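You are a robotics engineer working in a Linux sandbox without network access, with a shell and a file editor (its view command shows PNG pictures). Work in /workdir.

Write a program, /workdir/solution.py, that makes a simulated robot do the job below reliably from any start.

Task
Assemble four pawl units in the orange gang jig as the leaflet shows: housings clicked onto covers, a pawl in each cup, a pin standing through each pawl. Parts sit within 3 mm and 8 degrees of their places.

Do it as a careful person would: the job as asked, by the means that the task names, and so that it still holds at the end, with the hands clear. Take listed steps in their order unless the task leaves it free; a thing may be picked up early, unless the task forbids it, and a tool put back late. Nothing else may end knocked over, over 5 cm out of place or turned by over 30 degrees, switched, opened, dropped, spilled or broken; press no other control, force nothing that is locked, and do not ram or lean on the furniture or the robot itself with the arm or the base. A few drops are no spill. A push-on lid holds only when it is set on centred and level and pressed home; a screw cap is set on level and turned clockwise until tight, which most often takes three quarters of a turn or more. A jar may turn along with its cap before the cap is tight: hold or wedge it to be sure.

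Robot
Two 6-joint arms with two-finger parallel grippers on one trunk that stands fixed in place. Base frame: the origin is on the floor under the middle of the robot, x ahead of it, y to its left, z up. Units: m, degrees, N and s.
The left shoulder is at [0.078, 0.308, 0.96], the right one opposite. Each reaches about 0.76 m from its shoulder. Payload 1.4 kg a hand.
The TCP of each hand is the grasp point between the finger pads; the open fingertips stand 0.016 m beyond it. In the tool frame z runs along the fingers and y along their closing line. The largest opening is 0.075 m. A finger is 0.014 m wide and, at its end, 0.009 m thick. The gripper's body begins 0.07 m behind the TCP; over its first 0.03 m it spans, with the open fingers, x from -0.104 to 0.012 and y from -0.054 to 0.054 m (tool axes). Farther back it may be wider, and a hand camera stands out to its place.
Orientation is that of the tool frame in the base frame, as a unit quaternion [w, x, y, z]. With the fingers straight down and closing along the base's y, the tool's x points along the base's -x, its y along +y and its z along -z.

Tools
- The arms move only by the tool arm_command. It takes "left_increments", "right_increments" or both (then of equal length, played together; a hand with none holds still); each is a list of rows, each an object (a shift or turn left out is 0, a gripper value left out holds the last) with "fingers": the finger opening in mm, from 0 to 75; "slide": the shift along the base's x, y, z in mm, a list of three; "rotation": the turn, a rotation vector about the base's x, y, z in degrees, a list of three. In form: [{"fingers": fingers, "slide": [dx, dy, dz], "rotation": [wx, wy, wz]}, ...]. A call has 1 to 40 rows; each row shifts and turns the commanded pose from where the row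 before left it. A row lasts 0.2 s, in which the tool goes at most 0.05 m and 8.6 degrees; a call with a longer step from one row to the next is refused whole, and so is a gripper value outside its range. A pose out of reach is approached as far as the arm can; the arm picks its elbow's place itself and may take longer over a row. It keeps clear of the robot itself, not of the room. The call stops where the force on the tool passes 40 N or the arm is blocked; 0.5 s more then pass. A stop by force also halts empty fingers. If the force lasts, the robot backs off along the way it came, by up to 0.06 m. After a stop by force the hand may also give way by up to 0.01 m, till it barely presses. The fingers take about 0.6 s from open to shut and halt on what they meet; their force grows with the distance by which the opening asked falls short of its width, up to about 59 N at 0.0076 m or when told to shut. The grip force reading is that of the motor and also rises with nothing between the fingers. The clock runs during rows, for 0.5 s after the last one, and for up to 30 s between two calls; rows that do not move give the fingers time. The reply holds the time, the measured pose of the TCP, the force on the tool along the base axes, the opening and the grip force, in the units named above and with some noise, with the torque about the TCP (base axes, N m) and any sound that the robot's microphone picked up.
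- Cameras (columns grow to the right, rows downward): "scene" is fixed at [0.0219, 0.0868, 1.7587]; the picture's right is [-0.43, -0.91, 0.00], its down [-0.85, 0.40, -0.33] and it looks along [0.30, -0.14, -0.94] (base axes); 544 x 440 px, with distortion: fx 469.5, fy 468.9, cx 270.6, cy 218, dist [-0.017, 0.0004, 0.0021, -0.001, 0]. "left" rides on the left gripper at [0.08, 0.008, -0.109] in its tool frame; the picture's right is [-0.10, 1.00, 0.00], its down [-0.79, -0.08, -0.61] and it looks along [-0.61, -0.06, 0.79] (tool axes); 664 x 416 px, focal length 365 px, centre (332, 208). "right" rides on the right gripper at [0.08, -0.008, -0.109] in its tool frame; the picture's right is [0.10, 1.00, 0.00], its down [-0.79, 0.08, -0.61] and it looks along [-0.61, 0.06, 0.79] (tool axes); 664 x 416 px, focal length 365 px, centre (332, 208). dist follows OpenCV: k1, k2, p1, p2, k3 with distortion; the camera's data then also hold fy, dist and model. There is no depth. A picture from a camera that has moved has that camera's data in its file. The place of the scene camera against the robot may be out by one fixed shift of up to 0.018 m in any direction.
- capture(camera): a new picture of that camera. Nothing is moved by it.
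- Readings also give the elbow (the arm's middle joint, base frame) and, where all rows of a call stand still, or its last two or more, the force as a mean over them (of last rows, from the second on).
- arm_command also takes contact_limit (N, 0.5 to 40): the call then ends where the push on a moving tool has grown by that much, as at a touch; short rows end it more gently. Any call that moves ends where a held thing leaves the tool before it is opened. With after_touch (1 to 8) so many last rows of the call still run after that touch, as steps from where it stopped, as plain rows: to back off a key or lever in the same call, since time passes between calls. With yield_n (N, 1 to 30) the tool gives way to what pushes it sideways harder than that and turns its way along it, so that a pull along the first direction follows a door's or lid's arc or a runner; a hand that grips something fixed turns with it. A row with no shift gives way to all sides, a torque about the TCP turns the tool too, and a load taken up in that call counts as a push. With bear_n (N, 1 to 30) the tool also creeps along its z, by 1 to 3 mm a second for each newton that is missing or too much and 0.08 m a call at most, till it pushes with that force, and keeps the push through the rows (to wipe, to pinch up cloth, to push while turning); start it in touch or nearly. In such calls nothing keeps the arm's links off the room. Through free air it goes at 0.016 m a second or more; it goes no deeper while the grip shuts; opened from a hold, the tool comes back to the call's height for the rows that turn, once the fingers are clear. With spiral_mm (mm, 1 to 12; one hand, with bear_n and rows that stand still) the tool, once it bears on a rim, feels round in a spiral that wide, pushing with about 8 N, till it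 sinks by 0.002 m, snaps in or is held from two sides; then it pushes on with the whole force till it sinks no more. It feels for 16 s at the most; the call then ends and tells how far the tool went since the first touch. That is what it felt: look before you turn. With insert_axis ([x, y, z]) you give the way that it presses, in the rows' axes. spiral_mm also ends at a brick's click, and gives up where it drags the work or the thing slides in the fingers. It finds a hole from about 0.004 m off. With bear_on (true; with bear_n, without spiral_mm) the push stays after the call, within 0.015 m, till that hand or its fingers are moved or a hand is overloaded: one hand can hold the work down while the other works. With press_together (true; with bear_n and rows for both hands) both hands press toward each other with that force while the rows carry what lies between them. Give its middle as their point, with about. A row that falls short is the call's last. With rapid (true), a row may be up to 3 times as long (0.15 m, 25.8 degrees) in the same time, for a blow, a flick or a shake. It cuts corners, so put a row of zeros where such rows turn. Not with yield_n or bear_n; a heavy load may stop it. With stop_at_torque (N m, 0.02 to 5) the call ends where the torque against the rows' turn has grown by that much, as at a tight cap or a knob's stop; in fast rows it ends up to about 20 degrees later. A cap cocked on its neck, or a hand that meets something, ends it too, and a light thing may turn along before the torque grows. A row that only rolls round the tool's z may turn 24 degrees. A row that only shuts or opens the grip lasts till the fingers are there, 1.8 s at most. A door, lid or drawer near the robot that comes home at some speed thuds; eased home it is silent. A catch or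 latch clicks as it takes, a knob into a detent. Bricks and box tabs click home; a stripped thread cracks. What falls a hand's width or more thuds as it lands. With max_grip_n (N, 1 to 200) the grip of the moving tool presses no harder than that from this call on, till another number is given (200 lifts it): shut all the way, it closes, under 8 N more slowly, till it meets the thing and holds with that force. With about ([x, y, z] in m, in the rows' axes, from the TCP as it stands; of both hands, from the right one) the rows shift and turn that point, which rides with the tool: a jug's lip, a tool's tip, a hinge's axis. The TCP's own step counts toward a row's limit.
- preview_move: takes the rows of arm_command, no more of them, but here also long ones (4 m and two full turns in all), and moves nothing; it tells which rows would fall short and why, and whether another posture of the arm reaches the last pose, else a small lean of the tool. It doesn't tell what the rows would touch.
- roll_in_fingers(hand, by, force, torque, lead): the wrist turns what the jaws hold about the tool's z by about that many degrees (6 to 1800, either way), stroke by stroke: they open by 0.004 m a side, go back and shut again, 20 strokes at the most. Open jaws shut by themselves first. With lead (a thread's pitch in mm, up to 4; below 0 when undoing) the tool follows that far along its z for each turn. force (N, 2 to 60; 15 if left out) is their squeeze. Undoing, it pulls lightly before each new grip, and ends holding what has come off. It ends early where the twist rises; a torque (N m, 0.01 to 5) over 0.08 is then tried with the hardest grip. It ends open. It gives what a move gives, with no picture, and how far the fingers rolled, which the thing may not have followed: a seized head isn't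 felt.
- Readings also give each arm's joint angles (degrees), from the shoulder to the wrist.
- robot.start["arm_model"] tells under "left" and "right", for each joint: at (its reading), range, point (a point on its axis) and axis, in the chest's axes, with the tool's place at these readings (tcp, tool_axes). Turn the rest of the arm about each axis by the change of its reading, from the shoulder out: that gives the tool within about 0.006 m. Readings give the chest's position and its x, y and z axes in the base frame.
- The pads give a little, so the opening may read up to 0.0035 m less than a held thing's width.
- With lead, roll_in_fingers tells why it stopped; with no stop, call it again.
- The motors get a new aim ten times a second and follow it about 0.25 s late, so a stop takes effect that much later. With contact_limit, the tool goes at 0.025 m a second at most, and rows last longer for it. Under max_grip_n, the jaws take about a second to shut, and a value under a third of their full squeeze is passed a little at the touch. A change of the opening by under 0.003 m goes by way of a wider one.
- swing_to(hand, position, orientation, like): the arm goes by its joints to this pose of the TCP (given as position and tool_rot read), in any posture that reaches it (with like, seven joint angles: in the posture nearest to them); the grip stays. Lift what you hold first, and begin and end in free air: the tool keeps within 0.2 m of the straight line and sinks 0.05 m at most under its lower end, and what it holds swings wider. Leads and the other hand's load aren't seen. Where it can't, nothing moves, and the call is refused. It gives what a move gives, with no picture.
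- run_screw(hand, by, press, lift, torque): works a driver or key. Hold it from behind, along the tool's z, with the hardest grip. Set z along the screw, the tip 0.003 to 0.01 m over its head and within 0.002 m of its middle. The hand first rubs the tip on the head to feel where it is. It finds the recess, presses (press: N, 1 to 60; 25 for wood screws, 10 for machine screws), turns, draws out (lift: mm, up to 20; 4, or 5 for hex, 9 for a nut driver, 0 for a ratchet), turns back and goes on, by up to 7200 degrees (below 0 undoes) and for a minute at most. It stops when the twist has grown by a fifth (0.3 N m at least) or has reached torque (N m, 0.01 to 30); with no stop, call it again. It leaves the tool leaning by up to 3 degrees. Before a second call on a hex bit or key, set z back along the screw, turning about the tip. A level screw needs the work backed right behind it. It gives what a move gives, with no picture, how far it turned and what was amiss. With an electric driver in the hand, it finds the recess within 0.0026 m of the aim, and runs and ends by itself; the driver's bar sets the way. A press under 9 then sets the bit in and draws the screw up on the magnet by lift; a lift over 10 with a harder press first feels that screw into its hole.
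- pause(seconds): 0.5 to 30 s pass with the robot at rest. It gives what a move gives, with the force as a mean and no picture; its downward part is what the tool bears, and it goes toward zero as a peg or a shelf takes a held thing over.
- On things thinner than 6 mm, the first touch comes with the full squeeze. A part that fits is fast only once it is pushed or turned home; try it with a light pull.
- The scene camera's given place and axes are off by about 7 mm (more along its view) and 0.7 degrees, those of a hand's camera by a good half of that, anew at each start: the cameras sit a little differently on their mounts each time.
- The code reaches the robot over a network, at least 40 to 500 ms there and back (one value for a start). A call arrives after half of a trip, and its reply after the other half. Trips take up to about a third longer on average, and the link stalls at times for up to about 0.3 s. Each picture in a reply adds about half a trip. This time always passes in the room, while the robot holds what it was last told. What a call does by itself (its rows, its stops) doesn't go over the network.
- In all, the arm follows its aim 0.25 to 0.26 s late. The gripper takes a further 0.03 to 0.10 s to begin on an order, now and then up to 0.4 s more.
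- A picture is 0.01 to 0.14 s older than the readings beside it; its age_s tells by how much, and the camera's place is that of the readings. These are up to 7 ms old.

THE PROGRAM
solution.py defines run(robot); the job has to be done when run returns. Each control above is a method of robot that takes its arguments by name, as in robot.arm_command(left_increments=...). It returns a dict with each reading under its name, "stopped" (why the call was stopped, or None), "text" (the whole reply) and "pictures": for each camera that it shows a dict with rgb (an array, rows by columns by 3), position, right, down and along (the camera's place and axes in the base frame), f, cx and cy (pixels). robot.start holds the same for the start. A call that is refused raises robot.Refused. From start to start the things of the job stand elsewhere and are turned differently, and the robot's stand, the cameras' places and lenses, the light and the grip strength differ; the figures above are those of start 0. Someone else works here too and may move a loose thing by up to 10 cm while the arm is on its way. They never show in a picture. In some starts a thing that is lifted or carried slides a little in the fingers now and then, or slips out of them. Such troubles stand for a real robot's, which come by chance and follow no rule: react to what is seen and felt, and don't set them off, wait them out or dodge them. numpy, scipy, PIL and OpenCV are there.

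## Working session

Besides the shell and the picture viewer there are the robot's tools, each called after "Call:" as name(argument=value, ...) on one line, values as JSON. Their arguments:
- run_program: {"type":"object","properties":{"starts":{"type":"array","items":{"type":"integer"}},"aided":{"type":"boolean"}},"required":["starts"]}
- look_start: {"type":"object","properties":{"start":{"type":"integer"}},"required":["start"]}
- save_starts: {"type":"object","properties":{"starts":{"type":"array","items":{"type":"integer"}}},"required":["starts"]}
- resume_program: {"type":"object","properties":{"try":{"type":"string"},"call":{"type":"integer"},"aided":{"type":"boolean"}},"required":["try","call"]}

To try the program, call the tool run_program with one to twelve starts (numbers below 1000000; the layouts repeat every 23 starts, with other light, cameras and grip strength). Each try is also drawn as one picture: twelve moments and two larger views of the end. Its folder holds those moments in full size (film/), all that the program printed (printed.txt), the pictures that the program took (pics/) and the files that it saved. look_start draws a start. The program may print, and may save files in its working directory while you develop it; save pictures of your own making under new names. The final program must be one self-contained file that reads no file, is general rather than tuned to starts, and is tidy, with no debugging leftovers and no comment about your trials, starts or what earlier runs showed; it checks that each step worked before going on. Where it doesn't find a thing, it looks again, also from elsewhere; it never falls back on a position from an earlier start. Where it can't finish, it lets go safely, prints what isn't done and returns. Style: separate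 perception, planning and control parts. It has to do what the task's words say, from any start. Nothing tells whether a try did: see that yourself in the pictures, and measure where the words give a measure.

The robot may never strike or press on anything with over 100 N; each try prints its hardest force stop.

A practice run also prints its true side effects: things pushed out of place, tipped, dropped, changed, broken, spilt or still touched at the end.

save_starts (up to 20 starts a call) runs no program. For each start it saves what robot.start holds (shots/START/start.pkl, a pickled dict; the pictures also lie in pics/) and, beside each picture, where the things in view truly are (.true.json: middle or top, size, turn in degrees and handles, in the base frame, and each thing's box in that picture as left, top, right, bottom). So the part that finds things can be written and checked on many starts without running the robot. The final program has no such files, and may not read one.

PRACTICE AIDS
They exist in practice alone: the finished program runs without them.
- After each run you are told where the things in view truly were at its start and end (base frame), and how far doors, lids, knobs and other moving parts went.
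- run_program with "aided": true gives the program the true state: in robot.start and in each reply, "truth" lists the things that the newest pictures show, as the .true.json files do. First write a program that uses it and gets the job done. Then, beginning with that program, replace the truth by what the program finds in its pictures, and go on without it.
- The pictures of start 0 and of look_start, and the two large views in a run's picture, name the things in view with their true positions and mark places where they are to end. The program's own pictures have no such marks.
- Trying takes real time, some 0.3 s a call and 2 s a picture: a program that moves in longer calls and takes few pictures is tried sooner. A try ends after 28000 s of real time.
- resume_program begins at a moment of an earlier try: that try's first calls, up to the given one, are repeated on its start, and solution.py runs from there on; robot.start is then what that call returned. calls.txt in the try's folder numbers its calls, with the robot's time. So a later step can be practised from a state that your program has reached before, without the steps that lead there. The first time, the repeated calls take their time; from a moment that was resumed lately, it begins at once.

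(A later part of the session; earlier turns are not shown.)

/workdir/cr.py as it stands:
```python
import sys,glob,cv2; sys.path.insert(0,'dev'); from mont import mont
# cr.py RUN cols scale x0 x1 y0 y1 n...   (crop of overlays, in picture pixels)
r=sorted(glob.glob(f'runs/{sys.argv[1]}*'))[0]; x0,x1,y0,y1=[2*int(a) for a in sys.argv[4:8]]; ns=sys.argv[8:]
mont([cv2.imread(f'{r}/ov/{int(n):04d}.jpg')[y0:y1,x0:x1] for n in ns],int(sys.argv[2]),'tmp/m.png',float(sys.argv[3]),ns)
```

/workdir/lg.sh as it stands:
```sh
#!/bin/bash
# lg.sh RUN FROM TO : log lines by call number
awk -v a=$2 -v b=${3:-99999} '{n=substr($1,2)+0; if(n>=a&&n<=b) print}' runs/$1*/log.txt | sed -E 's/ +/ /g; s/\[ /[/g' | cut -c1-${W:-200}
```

Call:
run_program(starts=[35,46,51,47], aided=true)

```text
start 35: the program ran to its end; ended at 2087 s after 1207 calls; force stops 0; side effects: unit pin3 is still touched; picture: runs/026_start35/film.png
truly, at the start (base frame, m): small cover middle [0.363, -0.201, 0.75], turned -173.0 degrees; hub pawl middle [0.595, 0.254, 0.761], turned -90.0 degrees; small cover middle [0.663, -0.314, 0.75], turned 24.0 degrees; hub pawl middle [0.596, 0.21, 0.761], turned -50.0 degrees; small cover middle [0.462, -0.239, 0.75], turned -11.0 degrees; hub pawl middle [0.597, 0.168, 0.761], turned -10.0 degrees; small cover middle [0.455, -0.392, 0.75], turned -174.0 degrees; hub pawl middle [0.597, 0.125, 0.761], turned 30.0 degrees; small housing middle [0.332, 0.184, 0.757], turned -105.0 degrees; small housing middle [0.457, 0.145, 0.757], turned 163.0 degrees; small housing middle [0.562, 0.389, 0.757], turned -74.0 degrees; small housing middle [0.391, 0.355, 0.757], turned -82.0 degrees
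truly, at the end (base frame, m): small cover middle [0.499, -0.08, 0.767], turned 0.0 degrees; hub pawl middle [0.468, -0.063, 0.791], turned 0.0 degrees; pivot pin middle [0.466, -0.063, 0.793], turned 149.0 degrees; small cover middle [0.5, 0.02, 0.767], turned 0.0 degrees; hub pawl middle [0.468, 0.038, 0.791], turned -1.0 degrees; small cover middle [0.395, -0.08, 0.767], turned 1.0 degrees; hub pawl middle [0.364, 0.038, 0.791], turned -3.0 degrees; pivot pin middle [0.594, -0.273, 0.79], turned -90.0 degrees; small cover middle [0.396, 0.02, 0.767], turned -1.0 degrees; hub pawl middle [0.364, -0.062, 0.791], turned 0.0 degrees; small housing middle [0.39, -0.08, 0.794], turned 0.0 degrees; small housing middle [0.39, 0.02, 0.794], turned 0.0 degrees; small housing middle [0.494, -0.08, 0.794], turned 0.0 degrees; small housing middle [0.495, 0.02, 0.794], turned -1.0 degrees; leaflet middle [0.788, -0.006, 0.873], turned -78.0 degrees
ose is out of reach.
Trouble: a pose is out of reach.
Trouble: no clear way was found.
Trouble: a pose is out of reach.
Trouble: a pose is out of reach.
Trouble: a pose is out of reach.
Trouble: no clear way was found.
Trouble: a pose is out of reach.
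Trouble: a pose is out of reach.
Trouble: a pose is out of reach.
Trouble: no clear way was found.
Trouble: a pose is out of reach.
Trouble: a pose is out of reach.
Trouble: a pose is out of reach.
Trouble: no clear way was found.
Trouble: a pose is out of reach.
Trouble: a pose is out of reach.
Trouble: a pose is out of reach.
Trouble: no clear way was found.
Trouble: a pose is out of reach.
Trouble: a pose is out of reach.
Trouble: a pose is out of reach.
Trouble: no clear way was found.
Trouble: a pose is out of reach.
Trouble: a pose is out of reach.
Trouble: a pose is out of reach.
Trouble: no clear way was found.
Trouble: a pose is out of reach.
Trouble: a pose is out of reach.
Trouble: a pose is out of reach.
Trouble: no clear way was found.
Trouble: a pose is out of reach.
Trouble: a pose is out of reach.
Trouble: a pose is out of reach.
Trouble: no clear way was found.
Trouble: a pose is out of reach.
Trouble: a pose is out of reach.
Trouble: a pose is out of reach.
Trouble: no clear way was found.
Trouble: a pose is out of reach.
Trouble: a pose is out of reach.
Trouble: a pose is out of reach.
Trouble: no clear way was found.
Trouble: a pose is out of reach.
Trouble: a pose is out of reach.
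Trouble: a pose is out of reach.
Trouble: no clear way was found.
Trouble: a pose is out of reach.
Trouble: a pose is out of reach.
Trouble: a pose is out of reach.
Trouble: no clear way was found.
Trouble: a pose is out of reach.
Trouble: a pose is out of reach.
Trouble: a pose is out of reach.
Trouble: no clear way was found.
Trouble: a pose is out of reach.
Trouble: a pose is out of reach.
Trouble: a pose is out of reach.
Trouble: no clear way was found.
Trouble: a pose is out of reach.
Trouble: a pose is out of reach.
Trouble: a pose is out of reach.
Trouble: no clear way was found.
Trouble: a pose is out of reach.
Trouble: a pose is out of reach.
Trouble: a pose is out of reach.
Trouble: no clear way was found.
Trouble: a pose is out of reach.
Trouble: a pose is out of reach.
Trouble: a pose is out of reach.
Trouble: no clear way was found.
Trouble: a pose is out of reach.
Trouble: a pose is out of reach.
Trouble: a pose is out of reach.
Not done: station 2 lacks its pin.
Not done: station 4 lacks its pin.

start 46: the program ran to its end; ended at 1022 s after 513 calls; force stops 0; side effects: unit pawl4 is still touched; picture: runs/026_start46/film.png
truly, at the start (base frame, m): small cover middle [0.42, -0.37, 0.75], turned -161.0 degrees; hub pawl middle [0.533, 0.246, 0.753], turned -87.0 degrees; pivot pin middle [0.545, -0.184, 0.76], turned -90.0 degrees; small cover middle [0.339, -0.24, 0.75], turned 128.0 degrees; hub pawl middle [0.546, 0.21, 0.761], turned -50.0 degrees; pivot pin middle [0.545, -0.228, 0.76], turned -90.0 degrees; small cover middle [0.448, -0.225, 0.75], turned 179.0 degrees; hub pawl middle [0.545, 0.145, 0.753], turned 13.0 degrees; pivot pin middle [0.545, -0.272, 0.76], turned -90.0 degrees; small cover middle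 [0.539, -0.098, 0.75], turned 11.0 degrees; hub pawl middle [0.527, 0.117, 0.755], turned -167.0 degrees; pivot pin middle [0.545, -0.316, 0.76], turned -90.0 degrees; small housing middle [0.314, 0.172, 0.757], turned 9.0 degrees; small housing middle [0.309, 0.324, 0.757], turned 79.0 degrees; small housing middle [0.448, 0.142, 0.757], turned 19.0 degrees; small housing middle [0.412, 0.278, 0.757], turned -90.0 degrees
truly, at the end (base frame, m): small cover middle [0.346, 0.02, 0.767], turned 0.0 degrees; small cover middle [0.346, -0.08, 0.767], turned 1.0 degrees; hub pawl middle [0.419, 0.035, 0.791], turned 2.0 degrees; small cover middle [0.45, 0.02, 0.767], turned 1.0 degrees; hub pawl middle [0.545, 0.145, 0.753], turned 13.0 degrees; small cover middle [0.45, -0.08, 0.767], turned 1.0 degrees; hub pawl middle [0.185, -0.075, 0.932], turned -70.0 degrees; pivot pin middle [0.545, -0.316, 0.76], turned -90.0 degrees; small housing middle [0.341, -0.08, 0.794], turned 0.0 degrees; small housing middle [0.445, -0.08, 0.794], turned -1.0 degrees; small housing middle [0.445, 0.02, 0.794], turned 1.0 degrees; small housing middle [0.341, 0.02, 0.794], turned 0.0 degrees
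Trouble: a pawl is not where it was.
Trouble: there is no place to leave the pawl.
Trouble: there is no place to leave the pawl.
Trouble: there is no place to leave the pawl.
Trouble: there is no place to leave the pawl.
Traceback (most recent call last):
  File "solution.py", line 2522, in run
    try: J.run()
         ~~~~~^^
  File "solution.py", line 2396, in run
    self.repeat(functools.partial(self.advance, kind), 24)
    ~~~~~~~~~~~^^^^^^^^^^^^^^^^^^^^^^^^^^^^^^^^^^^^^^^^^^^
  File "solution.py", line 2377, in repeat
    if not step():
           ~~~~^^
  File "solution.py", line 2491, in g
    r=f(*a,**k)
  File "solution.py", line 2365, in advance
    self.lookout.search(other, widely=other == kind and not self.loose(kind))
    ~~~~~~~~~~~~~~~~~~~^^^^^^^^^^^^^^^^^^^^^^^^^^^^^^^^^^^^^^^^^^^^^^^^^^^^^^
  File "solution.py", line 1967, in search
    self.search_around(kind, place)
    ~~~~~~~~~~~~~~~~~~^^^^^^^^^^^^^
  File "solution.py", line 2491, in g
    r=f(*a,**k)
  File "solution.py", line 1955, in search_around
    discover_pawls(self.scene, self.close_views(place, 185, 3, self.rounds), place, 110)
    ~~~~~~~~~~~~~~^^^^^^^^^^^^^^^^^^^^^^^^^^^^^^^^^^^^^^^^^^^^^^^^^^^^^^^^^^^^^^^^^^^^^^
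  File "solution.py", line 1296, in discover_pawls
    for spot in itertools.islice(dark_spots(scene, views, centre, reach), 14):
                ~~~~~~~~~~~~~~~~^^^^^^^^^^^^^^^^^^^^^^^^^^^^^^^^^^^^^^^^^^^^^
  File "solution.py", line 1241, in dark_spots
    darkness *= (distances > (5 if body.kind == "pawl" else 1)) * np.where(distances < 12, 0.6, 1)
ValueError: operands could not be broadcast together with shapes (0,) (0,110,550) (0,)

start 51: the program ran to its end; ended at 64 s after 27 calls; force stops 0; side effects: none; picture: runs/026_start51/film.png
truly, at the start (base frame, m): small cover middle [0.583, -0.052, 0.75], turned 90.0 degrees; hub pawl middle [0.583, 0.296, 0.753], turned -96.0 degrees; small cover middle [0.39, -0.268, 0.75], turned -158.0 degrees; hub pawl middle [0.596, 0.261, 0.761], turned -50.0 degrees; small cover middle [0.507, -0.257, 0.75], turned 125.0 degrees; hub pawl middle [0.582, 0.212, 0.753], turned -31.0 degrees; small cover middle [0.385, -0.136, 0.75], turned 122.0 degrees; hub pawl middle [0.583, 0.171, 0.756], turned 35.0 degrees; small housing middle [0.371, 0.241, 0.757], turned -12.0 degrees; small housing middle [0.403, 0.436, 0.757], turned -41.0 degrees; small housing middle [0.501, 0.241, 0.757], turned -5.0 degrees; small housing middle [0.584, 0.414, 0.757], turned -163.0 degrees
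truly, at the end (base frame, m): small cover middle [0.583, -0.052, 0.75], turned 90.0 degrees; pivot pin middle [0.595, -0.134, 0.76], turned -90.0 degrees; small cover middle [0.39, -0.268, 0.75], turned -158.0 degrees; hub pawl middle [0.596, 0.261, 0.761], turned -50.0 degrees; pivot pin middle [0.595, -0.178, 0.76], turned -90.0 degrees; small cover middle [0.507, -0.257, 0.75], turned 125.0 degrees; hub pawl middle [0.582, 0.212, 0.753], turned -31.0 degrees; pivot pin middle [0.595, -0.222, 0.76], turned -90.0 degrees; small cover middle [0.385, -0.136, 0.75], turned 122.0 degrees; hub pawl middle [0.583, 0.171, 0.756], turned 35.0 degrees; pivot pin middle [0.595, -0.266, 0.76], turned -90.0 degrees; small housing middle [0.371, 0.241, 0.757], turned -12.0 degrees; small housing middle [0.501, 0.241, 0.757], turned -5.0 degrees; leaflet middle [0.789, -0.044, 0.873], turned -79.0 degrees
Trouble: no clear way was found.
Trouble: no clear way was found.
Trouble: no clear way was found.
Trouble: no clear way was found.
Trouble: no clear way was found.
Trouble: no clear way was found.
Trouble: no clear way was found.
Trouble: no clear way was found.
Trouble: no clear way was found.
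Trouble: no clear way was found.
Trouble: no clear way was found.
Trouble: no clear way was found.
Trouble: no clear way was found.
Trouble: no clear way was found.
Trouble: no clear way was found.
Trouble: no clear way was found.
Trouble: no clear way was found.
Trouble: no clear way was found.
Trouble: no clear way was found.
Trouble: no clear way was found.
Trouble: no clear way was found.
Trouble: no clear way was found.
Trouble: no clear way was found.
Trouble: no clear way was found.
Trouble: no clear way was found.
Trouble: no clear way was found.
Trouble: no clear way was found.
Trouble: no clear way was found.
Trouble: no clear way was found.
Trouble: no clear way was found.
Not done: station 1 lacks its cover, housing, pawl, pin.
Not done: station 2 lacks its cover, housing, pawl, pin.
Not done: station 3 lacks its cover, housing, pawl, pin.
Not done: station 4 lacks its cover, housing, pawl, pin.

start 47: the program ran to its end; ended at 1131 s after 623 calls; force stops 0; side effects: none; picture: runs/026_start47/film.png
truly, at the start (base frame, m): small cover middle [0.503, -0.093, 0.75], turned 12.0 degrees; hub pawl middle [0.606, 0.349, 0.755], turned -94.0 degrees; small cover middle [0.372, -0.157, 0.75], turned 15.0 degrees; hub pawl middle [0.596, 0.31, 0.761], turned -50.0 degrees; pivot pin middle [0.595, -0.128, 0.76], turned -90.0 degrees; small cover middle [0.495, -0.205, 0.75], turned -21.0 degrees; hub pawl middle [0.597, 0.268, 0.761], turned -10.0 degrees; pivot pin middle [0.595, -0.172, 0.76], turned -90.0 degrees; small cover middle [0.662, -0.306, 0.75], turned 23.0 degrees; hub pawl middle [0.612, 0.216, 0.752], turned 57.0 degrees; small housing middle [0.391, 0.248, 0.757], turned -99.0 degrees; small housing middle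 [0.377, 0.35, 0.757], turned 6.0 degrees; small housing middle [0.516, 0.301, 0.757], turned -3.0 degrees; small housing middle [0.466, 0.455, 0.757], turned 18.0 degrees
truly, at the end (base frame, m): small cover middle [0.5, 0.02, 0.767], turned 1.0 degrees; hub pawl middle [0.364, 0.136, 0.791], turned -1.0 degrees; small cover middle [0.395, 0.019, 0.767], turned -1.0 degrees; hub pawl middle [0.469, 0.036, 0.791], turned 0.0 degrees; small cover middle [0.396, 0.12, 0.767], turned 0.0 degrees; hub pawl middle [0.364, 0.037, 0.791], turned -1.0 degrees; small cover middle [0.499, 0.12, 0.767], turned 0.0 degrees; hub pawl middle [0.626, 0.194, 0.745], turned 75.0 degrees; small housing middle [0.494, 0.12, 0.794], turned 0.0 degrees; small housing middle [0.39, 0.12, 0.794], turned 0.0 degrees; small housing middle [0.39, 0.019, 0.794], turned -1.0 degrees; small housing middle [0.495, 0.02, 0.794], turned 0.0 degrees
Trouble: a pawl is not where it was.
Trouble: no clear way was found.
Trouble: no clear way was found.
Trouble: no clear way was found.
Trouble: no clear way was found.
Trouble: no clear way was found.
Trouble: no clear way was found.
Trouble: no clear way was found.
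Trouble: no clear way was found.
Trouble: no clear way was found.
Trouble: no clear way was found.
Trouble: no clear way was found.
Trouble: no clear way was found.
Trouble: no clear way was found.
Trouble: no clear way was found.
Trouble: no clear way was found.
Trouble: no clear way was found.
Trouble: no clear way was found.
Trouble: no clear way was found.
Trouble: no clear way was found.
Trouble: a pin is not where it was.
Trouble: a pose is out of reach.
Trouble: a pose is out of reach.
Trouble: a pose is out of reach.
Trouble: a pin is not where it was.
Trouble: no pin can be picked up.
Trouble: no pin can be picked up.
Trouble: no pin can be picked up.
Trouble: no pin can be picked up.
Trouble: no pin can be picked up.
Trouble: no pin can be picked up.
Trouble: no pin can be picked up.
Trouble: no pin can be picked up.
Trouble: no pin can be picked up.
Trouble: no pin can be picked up.
Trouble: no pin can be picked up.
Trouble: no pin can be picked up.
Trouble: no pin can be picked up.
Trouble: no pin can be picked up.
Trouble: no pin can be picked up.
Trouble: no pin can be picked up.
Trouble: no pin can be picked up.
Trouble: no pin can be picked up.
Trouble: no pin can be picked up.
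Trouble: no pin can be picked up.
Trouble: no pin can be picked up.
Not done: station 1 lacks its pin.
Not done: station 2 lacks its pawl, pin.
Not done: station 4 lacks its pin.
```

```bash
cd /workdir; W=170 ./lg.sh 026_start51 0 | uniq | tail -32
```

```text
[27 64s] TROUBLE no clear way was found
[27 64s] GRIP cover [386.2 -141.4 0. ] yaw 121.7 tilt 0.0 right True w 58 tip [1.6 0. 11.2] goal [386.4 70.7 17.6] yaw -0.2 tilt 0.1 lean 16 16
[27 64s] TROUBLE no clear way was found
[27 64s] GRIP cover [386.2 -141.4 0. ] yaw 121.7 tilt 0.0 right True w 58 tip [2.6 0. 11.6] goal [386.4 70.7 17.6] yaw -0.2 tilt 0.1 lean 32 32
[27 64s] TROUBLE no clear way was found
[27 64s] GRIP cover [386.2 -141.4 0. ] yaw 121.7 tilt 0.0 right True w 58 tip [1.6 0. 11.2] goal [386.4 70.7 17.6] yaw -0.2 tilt 0.1 lean 16 16
[27 64s] TROUBLE no clear way was found
[27 64s] GRIP cover [386.2 -141.4 0. ] yaw 121.7 tilt 0.0 right True w 58 tip [2.6 0. 11.6] goal [386.4 70.7 17.6] yaw -0.2 tilt 0.1 lean 32 32
[27 64s] TROUBLE no clear way was found
[27 64s] GRIP cover [386.2 -141.4 0. ] yaw 121.7 tilt 0.0 right True w 58 tip [1.6 0. 11.2] goal [386.4 70.7 17.6] yaw -0.2 tilt 0.1 lean 16 16
[27 64s] TROUBLE no clear way was found
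[27 64s] GRIP cover [386.2 -141.4 0. ] yaw 121.7 tilt 0.0 right True w 58 tip [2.6 0. 11.6] goal [386.4 70.7 17.6] yaw -0.2 tilt 0.1 lean 32 32
[27 64s] TROUBLE no clear way was found
[27 64s] GRIP cover [386.2 -141.4 0. ] yaw 121.7 tilt 0.0 right True w 58 tip [1.6 0. 11.2] goal [386.4 70.7 17.6] yaw -0.2 tilt 0.1 lean 16 16
[27 64s] TROUBLE no clear way was found
[27 64s] GRIP cover [386.2 -141.4 0. ] yaw 121.7 tilt 0.0 right True w 58 tip [2.6 0. 11.6] goal [386.4 70.7 17.6] yaw -0.2 tilt 0.1 lean 32 32
[27 64s] TROUBLE no clear way was found
[27 64s] GRIP cover [386.2 -141.4 0. ] yaw 121.7 tilt 0.0 right True w 58 tip [1.6 0. 11.2] goal [386.4 70.7 17.6] yaw -0.2 tilt 0.1 lean 16 16
[27 64s] TROUBLE no clear way was found
[27 64s] GRIP cover [386.2 -141.4 0. ] yaw 121.7 tilt 0.0 right True w 58 tip [2.6 0. 11.6] goal [386.4 70.7 17.6] yaw -0.2 tilt 0.1 lean 32 32
[27 64s] TROUBLE no clear way was found
[27 64s] housing [369.7 241.9 17.2] z0 0.04 yaw -11.9 tilt 0.0 
[27 64s] housing [583.8 414.1 17.2] z0 -0.01 yaw -162.7 tilt 0.1 
[27 64s] housing [402.8 437.3 17.2] z0 0.05 yaw -40.8 tilt 0.0 
[27 64s] cover [386.9 -267. 15. ] z0 0.06 yaw -158.2 tilt 0.0 
[27 64s] jig [438.2 20.5 25.4] z0 0.05 yaw -0.2 tilt 0.1 
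[27 64s] cover [382.2 -134.9 15. ] z0 0.03 yaw 121.7 tilt 0.0 
[27 64s] cover [503.4 -256.3 15. ] z0 0.03 yaw 125.0 tilt 0.1 
[27 64s] cover [580.6 -52.1 15. ] z0 0.02 yaw 90.1 tilt 0.0 
[27 64s] rack [591.5 -199.5 8.4] z0 -0.03 yaw -0.2 tilt 0.1 
[27 64s] strip [594.1 239.9 9.9] z0 -0.09 yaw -0.2 tilt 0.1 
[27 64s] housing [499.9 241.5 17.1] z0 -0.04 yaw -5.6 tilt 0.0 
```

```bash
cd /workdir && W=170 ./lg.sh 026_start35 380 | grep -v "look\|move \|creep\|fingers \|adopt" | uniq | head -90
```

```text
[402 762s] DOWN [0.4 0.2 -0.9] yaw -0.3 tilt 1.1 inhand [-0.6 1.3 24.4] w 6.4
[408 776s] EXAMINED pawl 2 [0.7 0.8 -0.6] yaw -0.9 tilt 1.0 [0.92 190.99] [0 0 0 0]
[408 776s] TRUE hub pawl [365. -61. 51.] -1.0 0 [46. 56.]
[408 776s] GRIP pawl [591.9 170.1 15.3] yaw -9.9 tilt 0.3 left True w 8 tip [0.1 0.1 5.7] goal [359.6 39.1 48.8] yaw 0.0 tilt 0.2 lean 8 8
[461 856s] GRIP pawl [592.4 170.1 15.4] yaw -9.7 tilt 1.8 left True w 8 tip [2.2 -1.3 5.6] goal [463.4 -61. 48.5] yaw -0.3 tilt 0.1 lean 22 24
[517 940s] GRIPPED w 6.5 [1.7 -0.3 -0.9 1.6 -3.9 -1.1]
[519 945s] PICKED pawl w 6.4 inhand [0.9 -0.6 -0.7 0.8 -3.4 -4.8]
[532 964s] DOWN [0.3 0.3 0.1] yaw 0.1 tilt 0.3 inhand [5.1 1.5 21.4] w 6.4
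[538 977s] EXAMINED pawl 3 [-0.6 0.9 -0.8] yaw -2.9 tilt 0.4 [0.95 172.59] [0 0 0 0]
[538 977s] TRUE hub pawl [364. 38. 51.] -3.0 0 [46. 56.]
[538 977s] GRIP pawl [591.9 213.9 15.4] yaw -50.0 tilt 0.1 left True w 8 tip [-0. -0.1 6.7] goal [463. 39. 48.3] yaw -0.3 tilt 0.1 lean 16 16
[594 1057s] GRIP pawl [592.1 214.2 15.1] yaw -50.4 tilt 0.5 left True w 8 tip [-0.1 -0.1 6.7] goal [463. 39. 48.3] yaw -0.3 tilt 0.1 lean 16 16
[646 1126s] GRIP pawl [592.2 214. 14.9] yaw -49.8 tilt 0.2 left True w 8 tip [-0.1 -0.1 6.7] goal [463. 38.9 48.3] yaw -0.3 tilt 0.1 lean 24 24
[707 1209s] GRIP pawl [592.6 213.2 14.8] yaw -44.6 tilt 0.9 left True w 8 tip [2.2 -1.3 5.6] goal [463.3 -61.1 48.4] yaw -0.3 tilt 0.2 lean 24 24
[732 1254s] GRIPPED w 6.8 [2.4 1.2 -1.3 7.2 -2.1 15.4]
[734 1259s] PICKED pawl w 6.8 inhand [2.4 1.1 -1.3 7. -2.3 14.9]
[793 1322s] DOWN [1.2 -1.1 -2.9] yaw -13.9 tilt 2.0 inhand [2.9 0.9 22.5] w 6.8
[799 1338s] EXAMINED pawl 1 [-0.5 0.8 -0.7] yaw -1.0 tilt 0.3 [0.84 193.05] [0 0 0 0]
[799 1338s] TRUE hub pawl [468. 38. 51.] -1.0 0 [46. 56.]
[799 1338s] GRIP pawl [591.8 257.8 15.5] yaw -90.1 tilt 0.0 left True w 8 tip [2.5 0.7 5.6] goal [463.4 -61.2 49.3] yaw -0.3 tilt 0.2 lean 24 24
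[851 1416s] GRIP pawl [591.7 257.1 15.5] yaw -89.9 tilt 0.4 left False w 8 tip [-0.2 0.1 4.7] goal [354.4 138.7 0.5] yaw 30.0 tilt 0.0 lean 8 8
[866 1463s] GRIPPED w 6.2 [-3.9 0.3 0. 2.9 13.3 -9.5]
[868 1468s] PICKED pawl w 6.2 inhand [-3.9 0.1 0.2 2.9 13.1 -8.2]
[890 1497s] DOWN [0.8 -0.4 0.6] yaw 0.1 tilt 1.4 inhand [-1.7 1.3 21.1] w 6.2
[892 1501s] LOSE pawl [356.95 139.63 5.82]
[899 1517s] SEARCHED pawl [357. 140. 6.] ['[354.9 139.2 0. ] yaw 30.1 tilt 0.2']
[899 1517s] GRIP pawl [354.9 139.2 0. ] yaw 30.1 tilt 0.2 right True w 8 tip [0. 0. 5.7] goal [463.4 -61.2 47.7] yaw -0.3 tilt 0.2 lean 0 0
[911 1554s] GRIPPED w 6.7 [-0.1 -0. -1.6 0.2 0.2 -0.7]
[913 1557s] PICKED pawl w 6.7 inhand [-0.2 -0. -1.6 0.3 0.5 -0.5]
[933 1580s] DOWN [0.1 -0.4 -0.8] yaw -0.3 tilt 0.4 inhand [-0.1 0.2 24.5] w 6.6
[939 1593s] EXAMINED pawl 0 [1. -0.6 -0.6] yaw -0.3 tilt 1.1 [0.92 198.52] [0 0 0 0]
[939 1593s] TRUE hub pawl [470. -64. 51.] -1.0 0 [46. 56.]
[939 1593s] GRIP pin [591.2 -182. 7.3] yaw -0.1 tilt 0.0 right True w 5 tip [0.2 0.6 19.5] goal [463.4 -60.9 40.6] yaw -120.3 tilt 0.3 lean 8 8
[953 1623s] GRIPPED w 3.6 [0.7 -0. -0.8 -0.3 0.4 -0.1]
[955 1626s] PICKED pin w 3.6 inhand [0.4 -0.1 -1. -0.7 1.9 -0.2]
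[987 1672s] DOWN [-0.3 -0.2 0.1] yaw 0.1 tilt 1.1 inhand [-3.8 -0.1 38.1] w 3.6
[1006 1691s] DOWN [0. -0.6 -0.7] yaw 0.0 tilt 0.9 inhand [-3.8 -0.1 38. ] w 3.6
[1014 1712s] EXAMINED pin 0 [0. 0. 0.] yaw -0.8 tilt 0.9 [0.81 54.94] [0 0 0 0]
[1014 1712s] TRUE pivot pin [466. -63. 53.] 149.0 0 [40. 66.]
[1014 1712s] GRIP pin [591.4 -225.9 7.1] yaw -0.1 tilt 0.1 right True w 5 tip [0.2 0.6 19.5] goal [359.2 -60.1 40.9] yaw -105.6 tilt 0.2 lean 8 8
[1027 1738s] GRIPPED w 3.8 [0.6 0. 0.4 0.6 -1.3 0. ]
[1029 1742s] PICKED pin w 3.8 inhand [0.5 -0. 0.4 0.5 -0.8 0. ]
[1054 1779s] DOWN [0.9 0.1 -0.4] yaw 0.3 tilt 0.6 inhand [-3. 0.6 36.3] w 3.8
[1066 1790s] DOWN [0.4 0.4 -0.1] yaw 0.3 tilt 0.6 inhand [-3. 0.6 36.3] w 3.8
[1074 1812s] EXAMINED pin 2 [0. 0.1 0.2] yaw -0.4 tilt 0.6 [0.82 58.57] [0 0 0 0]
[1074 1812s] TRUE pivot pin [362. -63. 53.] 166.0 1 [40. 66.]
[1074 1812s] GRIP pin [591.3 -269.8 7.1] yaw -0.1 tilt 0.5 right True w 5 tip [0.2 0.6 19.5] goal [359.4 39.6 40.9] yaw -105.1 tilt 0.3 lean 8 8
[1130 1879s] GRIPPED w 3.8 [-0.3 -0. 0.2 0.2 1.9 -0.2]
[1132 1882s] PICKED pin w 3.8 inhand [0.6 -0.2 -0.4 -1.1 -1.5 -0.4]
[1132 1882s] TROUBLE no clear way was found
[1133 1884s] TROUBLE a pose is out of reach
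[1134 1886s] TROUBLE a pose is out of reach
[1135 1888s] TROUBLE a pose is out of reach
[1135 1888s] GRIP pin [591.5 -313.5 7. ] yaw -0.0 tilt 0.2 right True w 5 tip [0.2 -0.6 19.5] goal [359.5 39.7 40.9] yaw 44.9 tilt 0.3 lean 8 8
[1135 1888s] TROUBLE no clear way was found
[1136 1892s] TROUBLE a pose is out of reach
[1137 1894s] TROUBLE a pose is out of reach
[1138 1895s] TROUBLE a pose is out of reach
[1138 1895s] GRIP pin [591.5 -313.5 7. ] yaw -0.0 tilt 0.2 right True w 5 tip [0.3 0.5 19.5] goal [359.5 39.7 40.9] yaw -90.1 tilt 0.3 lean 8 8
[1138 1895s] TROUBLE no clear way was found
[1139 1898s] TROUBLE a pose is out of reach
[1140 1900s] TROUBLE a pose is out of reach
[1141 1902s] TROUBLE a pose is out of reach
[1141 1902s] GRIP pin [591.5 -313.5 7. ] yaw -0.0 tilt 0.2 right True w 5 tip [0.2 0.6 19.5] goal [359.5 39.7 40.9] yaw -105.1 tilt 0.3 lean 8 8
[1141 1902s] TROUBLE no clear way was found
[1142 1909s] TROUBLE a pose is out of reach
[1143 1910s] TROUBLE a pose is out of reach
[1144 1912s] TROUBLE a pose is out of reach
[1144 1912s] GRIP pin [591.5 -313.5 7. ] yaw -0.0 tilt 0.2 right True w 5 tip [0.9 -0.9 19.7] goal [359.5 39.7 40.9] yaw 164.9 tilt 0.3 lean 16 16
[1144 1912s] TROUBLE no clear way was found
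[1145 1918s] TROUBLE a pose is out of reach
[1146 1920s] TROUBLE a pose is out of reach
[1147 1921s] TROUBLE a pose is out of reach
[1147 1921s] GRIP pin [591.5 -313.5 7. ] yaw -0.0 tilt 0.2 right True w 5 tip [1.1 -0.6 19.7] goal [359.5 39.7 40.9] yaw 149.9 tilt 0.3 lean 16 16
[1147 1921s] TROUBLE no clear way was found
[1148 1927s] TROUBLE a pose is out of reach
[1149 1928s] TROUBLE a pose is out of reach
[1150 1930s] TROUBLE a pose is out of reach
[1150 1930s] GRIP pin [591.5 -313.5 7. ] yaw -0.0 tilt 0.2 right True w 5 tip [1.2 -0.3 19.7] goal [359.5 39.7 40.9] yaw 134.9 tilt 0.3 lean 16 16
[1150 1930s] TROUBLE no clear way was found
[1151 1936s] TROUBLE a pose is out of reach
[1152 1938s] TROUBLE a pose is out of reach
[1153 1939s] TROUBLE a pose is out of reach
[1153 1939s] GRIP pin [591.5 -313.5 7. ] yaw -0.0 tilt 0.2 right True w 5 tip [1.2 0. 19.7] goal [359.5 39.7 40.9] yaw 119.9 tilt 0.3 lean 16 16
[1153 1939s] TROUBLE no clear way was found
[1154 1944s] TROUBLE a pose is out of reach
[1155 1946s] TROUBLE a pose is out of reach
[1156 1947s] TROUBLE a pose is out of reach
[1156 1947s] GRIP pin [591.5 -313.5 7. ] yaw -0.0 tilt 0.2 right True w 5 tip [1.2 0.3 19.7] goal [359.5 39.7 40.9] yaw 104.9 tilt 0.3 lean 16 16
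[1156 1947s] TROUBLE no clear way was found
```

```bash
cd /workdir && W=150 ./lg.sh 026_start35 408 461; grep -h "] fingers 0 " runs/026*/log.txt | awk '{print $3,$4,$5,$6,$7,$8,$9,$10,$11}' | tr -s ' ' | tr '\n' ';' | sed 's/fingers 0//g; s/jitter//g' | cut -c1-3000
```

```text
[408 776s] look left 0.5s shift [2.62 0.42] han0.56/699 jig0.74/1158 rac0.89/120 hou0.83/648 hou0.87/1314 hou0.77/612 hou0.86/351
[408 776s] adopt pawl 2 3 ('[359.7 -59.3 45.5] yaw -1.5 tilt 0.9', array([0.92, 190.99]))
[408 776s] EXAMINED pawl 2 [0.7 0.8 -0.6] yaw -0.9 tilt 1.0 [0.92 190.99] [0 0 0 0]
[408 776s] TRUE hub pawl [365. -61. 51.] -1.0 0 [46. 56.]
[408 776s] GRIP pawl [591.9 170.1 15.3] yaw -9.9 tilt 0.3 left True w 8 tip [0.1 0.1 5.7] goal [359.6 39.1 48.8] yaw 0.0 tilt 0.2 lean 8 8
[409 795s] move l [590.3 168.4 90. ] by 311.5 err [-0.25 -2.75 -1.6 ] rot [-0.29 0.17 -0.2 ] F [1.3, -0.5, -0.4] w 74.8
[410 797s] move l [590.3 168.4 70.1] by 18.5 err [0.23 -0.03 2. ] rot [-0.01 -0.01 0.14] F [1.3, -0.3, 0.8] w 74.8
[411 800s] fingers 15.6 15.8 jitter [-0.2 0.9 1.7]
[412 800s] look left 0.3s shift [0.5 0.38] han0.20/731 str0.91/677 paw0.91/119 paw0.87/117 paw0.94/68
[413 803s] move l [590.4 168.4 50.1] by 23.7 err [1.59 -0.7 3.15] rot [-0.12 -0.58 0.04] F [0.2, 0.1, 0.4] w 15.8
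[414 803s] look left 0.4s shift [1.54 0.59] han0.20/731 str0.93/691 paw0.87/138 paw0.92/120 paw0.88/75
[415 806s] move l [590.4 168.3 41.1] by 11.3 err [2.01 -0.16 2. ] rot [0.15 -0.43 -0.03] F [0.5, -0.6, -0.4] w 15.8
[416 806s] look left 0.4s shift [1.47 0.42] han0.21/712 str0.94/722 paw0.87/144 paw0.88/100 paw0.84/87
[426 816s] creep True n 10 from [0.9 0.8 4. ] to [-0.7 -0.3 0.8]
[427 816s] look left 0.3s shift [0.63 0.28] han0.20/709 str0.94/722 paw0.88/150 paw0.89/107 paw0.83/73
[428 819s] fingers 0 0.0 jitter [-0.2 0.8 0.6]
[429 820s] fingers 15.6 15.9 jitter [-0.3 -0.2 0. ]
[430 822s] move l [590.4 168.3 50.1] by 11.2 err [-2.16 -0.4 -3.48] rot [0.47 0.23 -0.09] F [-0.9, 0.2, 0.0] w 15.9
[431 822s] look left 0.2s shift [0.58 0.39] han0.18/715 str0.93/710 paw0.89/141 paw0.87/117 paw0.89/66
[432 824s] move l [591. 167.9 41.1] by 6.3 err [1.09 0.64 4.41] rot [-0.02 -0.39 0.12] F [-3.2, 0.7, 0.1] w 15.9
[433 824s] look left 0.4s shift [1.26 0.13] han0.19/719 str0.95/710 paw0.86/139 paw0.90/105 paw0.87/93
[445 836s] creep True n 12 from [1.8 1.5 7.6] to [0.5 -0.4 0.4]
[446 836s] look left 0.3s shift [1.79 0.52] han0.18/706 str0.93/733 paw0.89/151 paw0.88/104 paw0.83/75
[447 839s] fingers 0 0.3 jitter [0.6 0.7 3.7]
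[448 840s] fingers 15.6 15.7 jitter [0.2 -0.1 0.1]
[449 842s] move l [591.3 167.9 50.2] by 9.3 err [0.91 -0.79 1.32] rot [-0.14 -0.28 0.19] F [-3.2, 1.0, -0.4] w 15.7
[450 842s] look left 0.3s shift [0.5 0.35] han0.17/728 str0.93/694 paw0.88/137 paw0.89/129 paw0.86/73
[451 844s] move l [591.2 167.8 41.2] by 10.3 err [1.45 0.42 0.62] rot [-0.35 -0.22 0.09] F [-2.4, 0.8, -0.4] w 15.7
[452 844s] look left 0.4s shift [0.47 0.2 ] han0.17/712 str0.93/713 paw0.89/142 paw0.90/96 paw0.82/90
[456 849s] creep True n 4 from [1.4 0.5 3.5] to [-0.2 -0.4 0.6]
[457 849s] look left 0.3s shift [0.74 0.23] han0.16/712 str0.94/711 paw0.90/146 paw0.89/103 paw0.81/74
[458 851s] fingers 0 0.0 jitter [2. -0.8 1. ]
[459 852s] fingers 15.6 16.0 jitter [-0.3 0.1 -0.2]
[459 852s] TROUBLE the fingers did not get hold of a pawl
[460 854s] fingers 22.0 22.1 jitter [-0. -0. -0.]
[461 856s] move l [593.1 166.1 79.7] by 40.0 err [2.6 -0.86 7.68] rot [-0.32 -0.92 -0.01] F [-2.2, 0.7, -0.6] w 22.1
[461 856s] GRIP pawl [592.4 170.1 15.4] yaw -9.7 tilt 1.8 left True w 8 tip [2.2 -1.3 5.6] goal [463.4 -61. 48.5] yaw -0.3 tilt 0.1 lean 22 24
 69.8  [0.4 0. 0.4] ; 57.3  [-0.6 -0.2 0.5] ; 57.3  [-0.7 -0.1 -0.9] ; 69.6  [0.4 0.1 1.1] ; 21.4  [-0.3 0.1 1.1] ; 21.8  [-0.4 0. 0.7] ; 21.3  [-0.5 0.2 1.2] ; 22.2  [ 0.8 0.3 -0.9] ; 0.2  [ 1.8 -0.7 3.3] ; 0.0  [ 0.7 -0.4 -0.1] ; 0.0  [ 1.4 -0.5 3.8] ; 0.1  [ 1.2 -0.5 2.4] ; 6.4  [ 0.9 -1.1 0.1] ; 0.0  [-0.2 0.8 0.6] ; 0.3  [0.6 0.7 3.7] ; 0.0  [ 2. -0.8 1. ]; 0.2  [-1.4 -0.4 1.8] ; 6.5  [0.2 0.1 0.5] ; 0.1  [ 0.9 -0.8 0.8] ; 0.2  [ 0.5 -0.2 1.6] ; 0.1  [0.3 0. 1.4] ; 0.0  [0.6 0.4 0.7] ; 0.0  [-0. -0.2 1.5] ; 0.2  [ 0.9 -1.4 2. ]; 0.3  [-1.3 0.1 1.5] ; 0.0  [-0.7 -0.3 1.3] ; 0.0  [-1.8 0.1 1.1] ; 6.8  [-0. 0.3 -1.6] ; 0.0  [1.7 0.3 1.8] ; 0.0  [1.7 0.3 3.9] ; 0.0  [1.8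 0.2 3.6] ; 6.2  [-0.1 0.4 1. ] ; 6.7  [0.4 0.7 1.2] ; 3.6  [1. 0.3 0.8] ; 3.8  [0.2 0.1 0.2] ; 3.6  [ 1.2 -0.1 2.3] ; 3.1  [0.6 0. 2. ] ; 3.8  [-0.1 0.1 -0.1] ; 57.0  [0.7 0.9 1.4] ; 69.5  [0.1 0.2 0.5] ; 69.7  [0.2 0.2 0.6] ; 69.5  [-0.9 0.3 -0.9] ; 21.2  [0.3 0.2 0.9] ; 21.3  [-0.1 -0.1 0.6] ; 21.4  [ 1.1 -0.4 0.9] ; 21.3  [ 0.3 -0.1 0.2] ; 6.2  [ 0.5 -0.1 1. ]; 6.5  [0.6 0.1 0.5] ; 0.2  [ 1.2 -0.5 1.4] ; 0.0  [ 0.2 -0.3 0.7] ; 6.6  [-0.3 0.2 0.3] ; 6.6  [ 85.5 -27.3 -2.9] ; 57.4  [0.8 0.7 0.9] ; 57.3  [0.2 0.2 0.2] ; 57.5  [-1. -0.3 -0.8] ; 57.2  [-0.7 -0.1 -1.5] ; 21.4  [0.1 0.2 0.1] ; 21.1  [-0.3 0.5 -1.1] ; 21.6  [ 0.2 0. -0.2] ; 21.8  [-0.5 -0.5 -1.6] ; 6.5  [ 0.2 -0.1 0.9] ; 6.7  [0.2 0.1 0.1] ; 0.0  [1.3 0. 1.8] ; 6.2  [1.6 0.2 2.1] ; 6.4  [-0.1 -0.1 -0.5] ; 4.0  [-0.6 -0.5 -4.1] ;
```

```bash
cd /workdir && for r in 35 46 47; do grep "look left" runs/026_start$r/log.txt | grep -o "^\[[0-9]*\|han[0-9.]*" | tr '\n' ' ' | sed 's/\[[0-9]* \[/[/g;s/\[[0-9]* \[/[/g;s/\[[0-9]* \[/[/g; s/han//g; s/\[//g' | cut -c1-1100; echo; done;  grep "look right" runs/026_start35/log.txt | grep -o "han[0-9.]*" | tr '\n' ' '| sed 's/han//g';  python3 cr.py 026_start35 3 1.2 220 440 90 260 412 427 446 343 330 214
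```

```text
1 0.64 5 0.57 7 0.59 9 0.59 11 0.58 13 0.58 15 0.61 144 0.19 146 0.19 148 0.18 173 0.17 177 0.18 179 0.18 181 0.19 199 0.20 203 0.21 205 0.21 207 0.23 234 0.21 238 0.27 240 0.29 242 0.31 270 280 0.26 284 0.57 286 0.55 288 0.60 293 0.15 295 0.09 297 0.06 308 0.06 310 0.05 321 0.06 325 0.06 327 0.04 330 0.04 334 0.05 336 0.03 343 0.24 345 0.21 347 0.22 354 0.21 358 0.21 360 0.21 405 0.20 408 0.56 412 0.20 414 0.20 416 0.21 427 0.20 431 0.18 433 0.19 446 0.18 450 0.17 452 0.17 457 0.16 464 0.20 466 0.21 468 0.20 480 0.21 484 0.17 486 0.19 515 0.16 535 0.27 538 0.56 542 0.19 544 0.21 546 0.20 550 0.20 554 0.18 556 0.20 560 0.19 564 0.22 566 0.22 574 0.22 584 0.22 586 0.22 590 0.24 597 0.24 599 0.23 601 0.23 608 0.22 614 0.22 618 0.21 620 0.21 628 0.20 632 0.23 634 0.22 642 0.22 649 0.24 651 0.22 653 0.22 660 0.21 664 0.23 666 0.23 674 0.21 681 0.23 685 0.19 687 0.20 694 0.19 703 0.20 710 0.19 712 0.19 714 0.19 730 0.22 793 796 0.20 799 0.58 803 0.20 805 0.21 807 0.21 811 0.20 815 0.24 817 0.21 821 0.22 823 0.22 826 0.23 847 0.23 854 0.19 856 0.15 858 0.15 864 0.15 895 0.45 897 0.56 899 0

1 0.80 5 0.90 7 0.91 9 0.91 11 0.90 13 0.90 16 0.90 154 0.76 156 0.72 158 0.71 161 0.69 186 0.83 190 0.80 192 0.73 194 0.71 198 0.70 215 0.80 219 0.75 221 0.72 223 0.67 259 0.79 263 0.78 265 0.79 267 0.80 284 0.87 288 0.90 290 0.85 292 0.85 297 0.75 299 0.69 301 0.67 317 0.69 328 0.67 362 0.66 365 0.82 370 0.82 372 0.82 374 0.80 379 0.79 391 0.79 435 0.86 438 0.84 442 0.79 444 0.79 446 0.76 457 0.75 461 0.84 463 0.84 466 0.81 470 0.81 475 0.88 477 0.89 479 0.86 482 0.85 484 0.83 486 0.81 490 0.80 511 

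1 0.89 5 0.87 7 0.89 9 0.87 11 0.89 13 0.91 15 0.90 158 0.54 160 0.51 162 0.53 182 0.78 186 0.75 188 0.70 190 0.68 192 0.66 210 0.69 214 0.75 216 0.76 218 0.74 220 0.73 239 0.80 243 0.68 245 0.70 247 0.71 268 0.74 271 0.91 274 0.88 278 0.87 283 0.79 285 0.73 287 0.69 327 0.65 330 0.86 334 0.86 336 0.84 338 0.81 352 0.80 388 0.80 391 0.82 396 0.84 398 0.84 400 0.86 406 0.85 410 0.84 417 0.88 420 0.84 422 0.90 426 0.86 428 0.82 430 0.78 439 0.79 463 0.79 465 0.85 467 0.82 469 0.84 471 0.78 474 0.83 477 0.78 479 0.82 481 0.86 485 0.86 489 0.83 491 0.88 496 0.76 498 0.63 500 0.59 504 0.59 538 0.82 541 0.88 

0.87 0.90 0.91 0.90 0.89 0.88 0.91 0.52 0.45 0.42 0.41 0.68 0.80 0.77 0.75 0.74 0.86 0.89 0.89 0.86 0.85 0.88 0.62 0.54 0.46 0.80 0.49 0.42 0.40 0.65 0.88 0.61 0.57 0.53 0.52 0.69 0.90 0.84 0.55 0.44 0.45 0.44 0.51 0.86 0.81 0.46 0.40 0.37 0.38 0.48 0.47 0.48 0.56 0.60 0.59 0.57 
```

```bash
cd /workdir && python3 cr.py 026_start35 3 0.75 160 500 60 330 1 5 288 343 427 446 1027 1020 945; ls runs/026_start35/ov | sed -n '/^0939/,/^0960/p' | tr '\n' ' '
```

```text
0939.jpg 0944.jpg 0946.jpg 0948.jpg 0951.jpg 0953.jpg 0955.jpg 0959.jpg 0961.jpg 0965.jpg 0967.jpg 0969.jpg 0987.jpg 0989.jpg 1006.jpg 1009.jpg 1012.jpg 1014.jpg 1018.jpg 1020.jpg 1022.jpg 1025.jpg 1027.jpg 1029.jpg 1033.jpg 1035.jpg 1039.jpg 1054.jpg 1066.jpg 1069.jpg 1072.jpg 1074.jpg 1078.jpg 1080.jpg 1082.jpg 1095.jpg 1097.jpg 1100.jpg 1102.jpg 1110.jpg 1112.jpg 1115.jpg 1117.jpg 1121.jpg 1128.jpg 1130.jpg 1132.jpg [ WARN:0@0.101] global loadsave.cpp:275 findDecoder imread_('runs/026_start35/ov/0945.jpg'): can't open/read file: check file path/integrity
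Traceback (most recent call last):
  File "/workdir/cr.py", line 4, in <module>
    mont([cv2.imread(f'{r}/ov/{int(n):04d}.jpg')[y0:y1,x0:x1] for n in ns],int(sys.argv[2]),'tmp/m.png',float(sys.argv[3]),ns)
          ~~~~~~~~~~~~~~~~~~~~~~~~~~~~~~~~~~~~~~^^^^^^^^^^^^^
TypeError: 'NoneType' object is not subscriptable
```

```bash
cd /workdir && python3 cr.py 026_start35 3 0.75 160 500 60 330 1 5 288 343 427 446 1018 1025 1110
```

```text
(no output)
```

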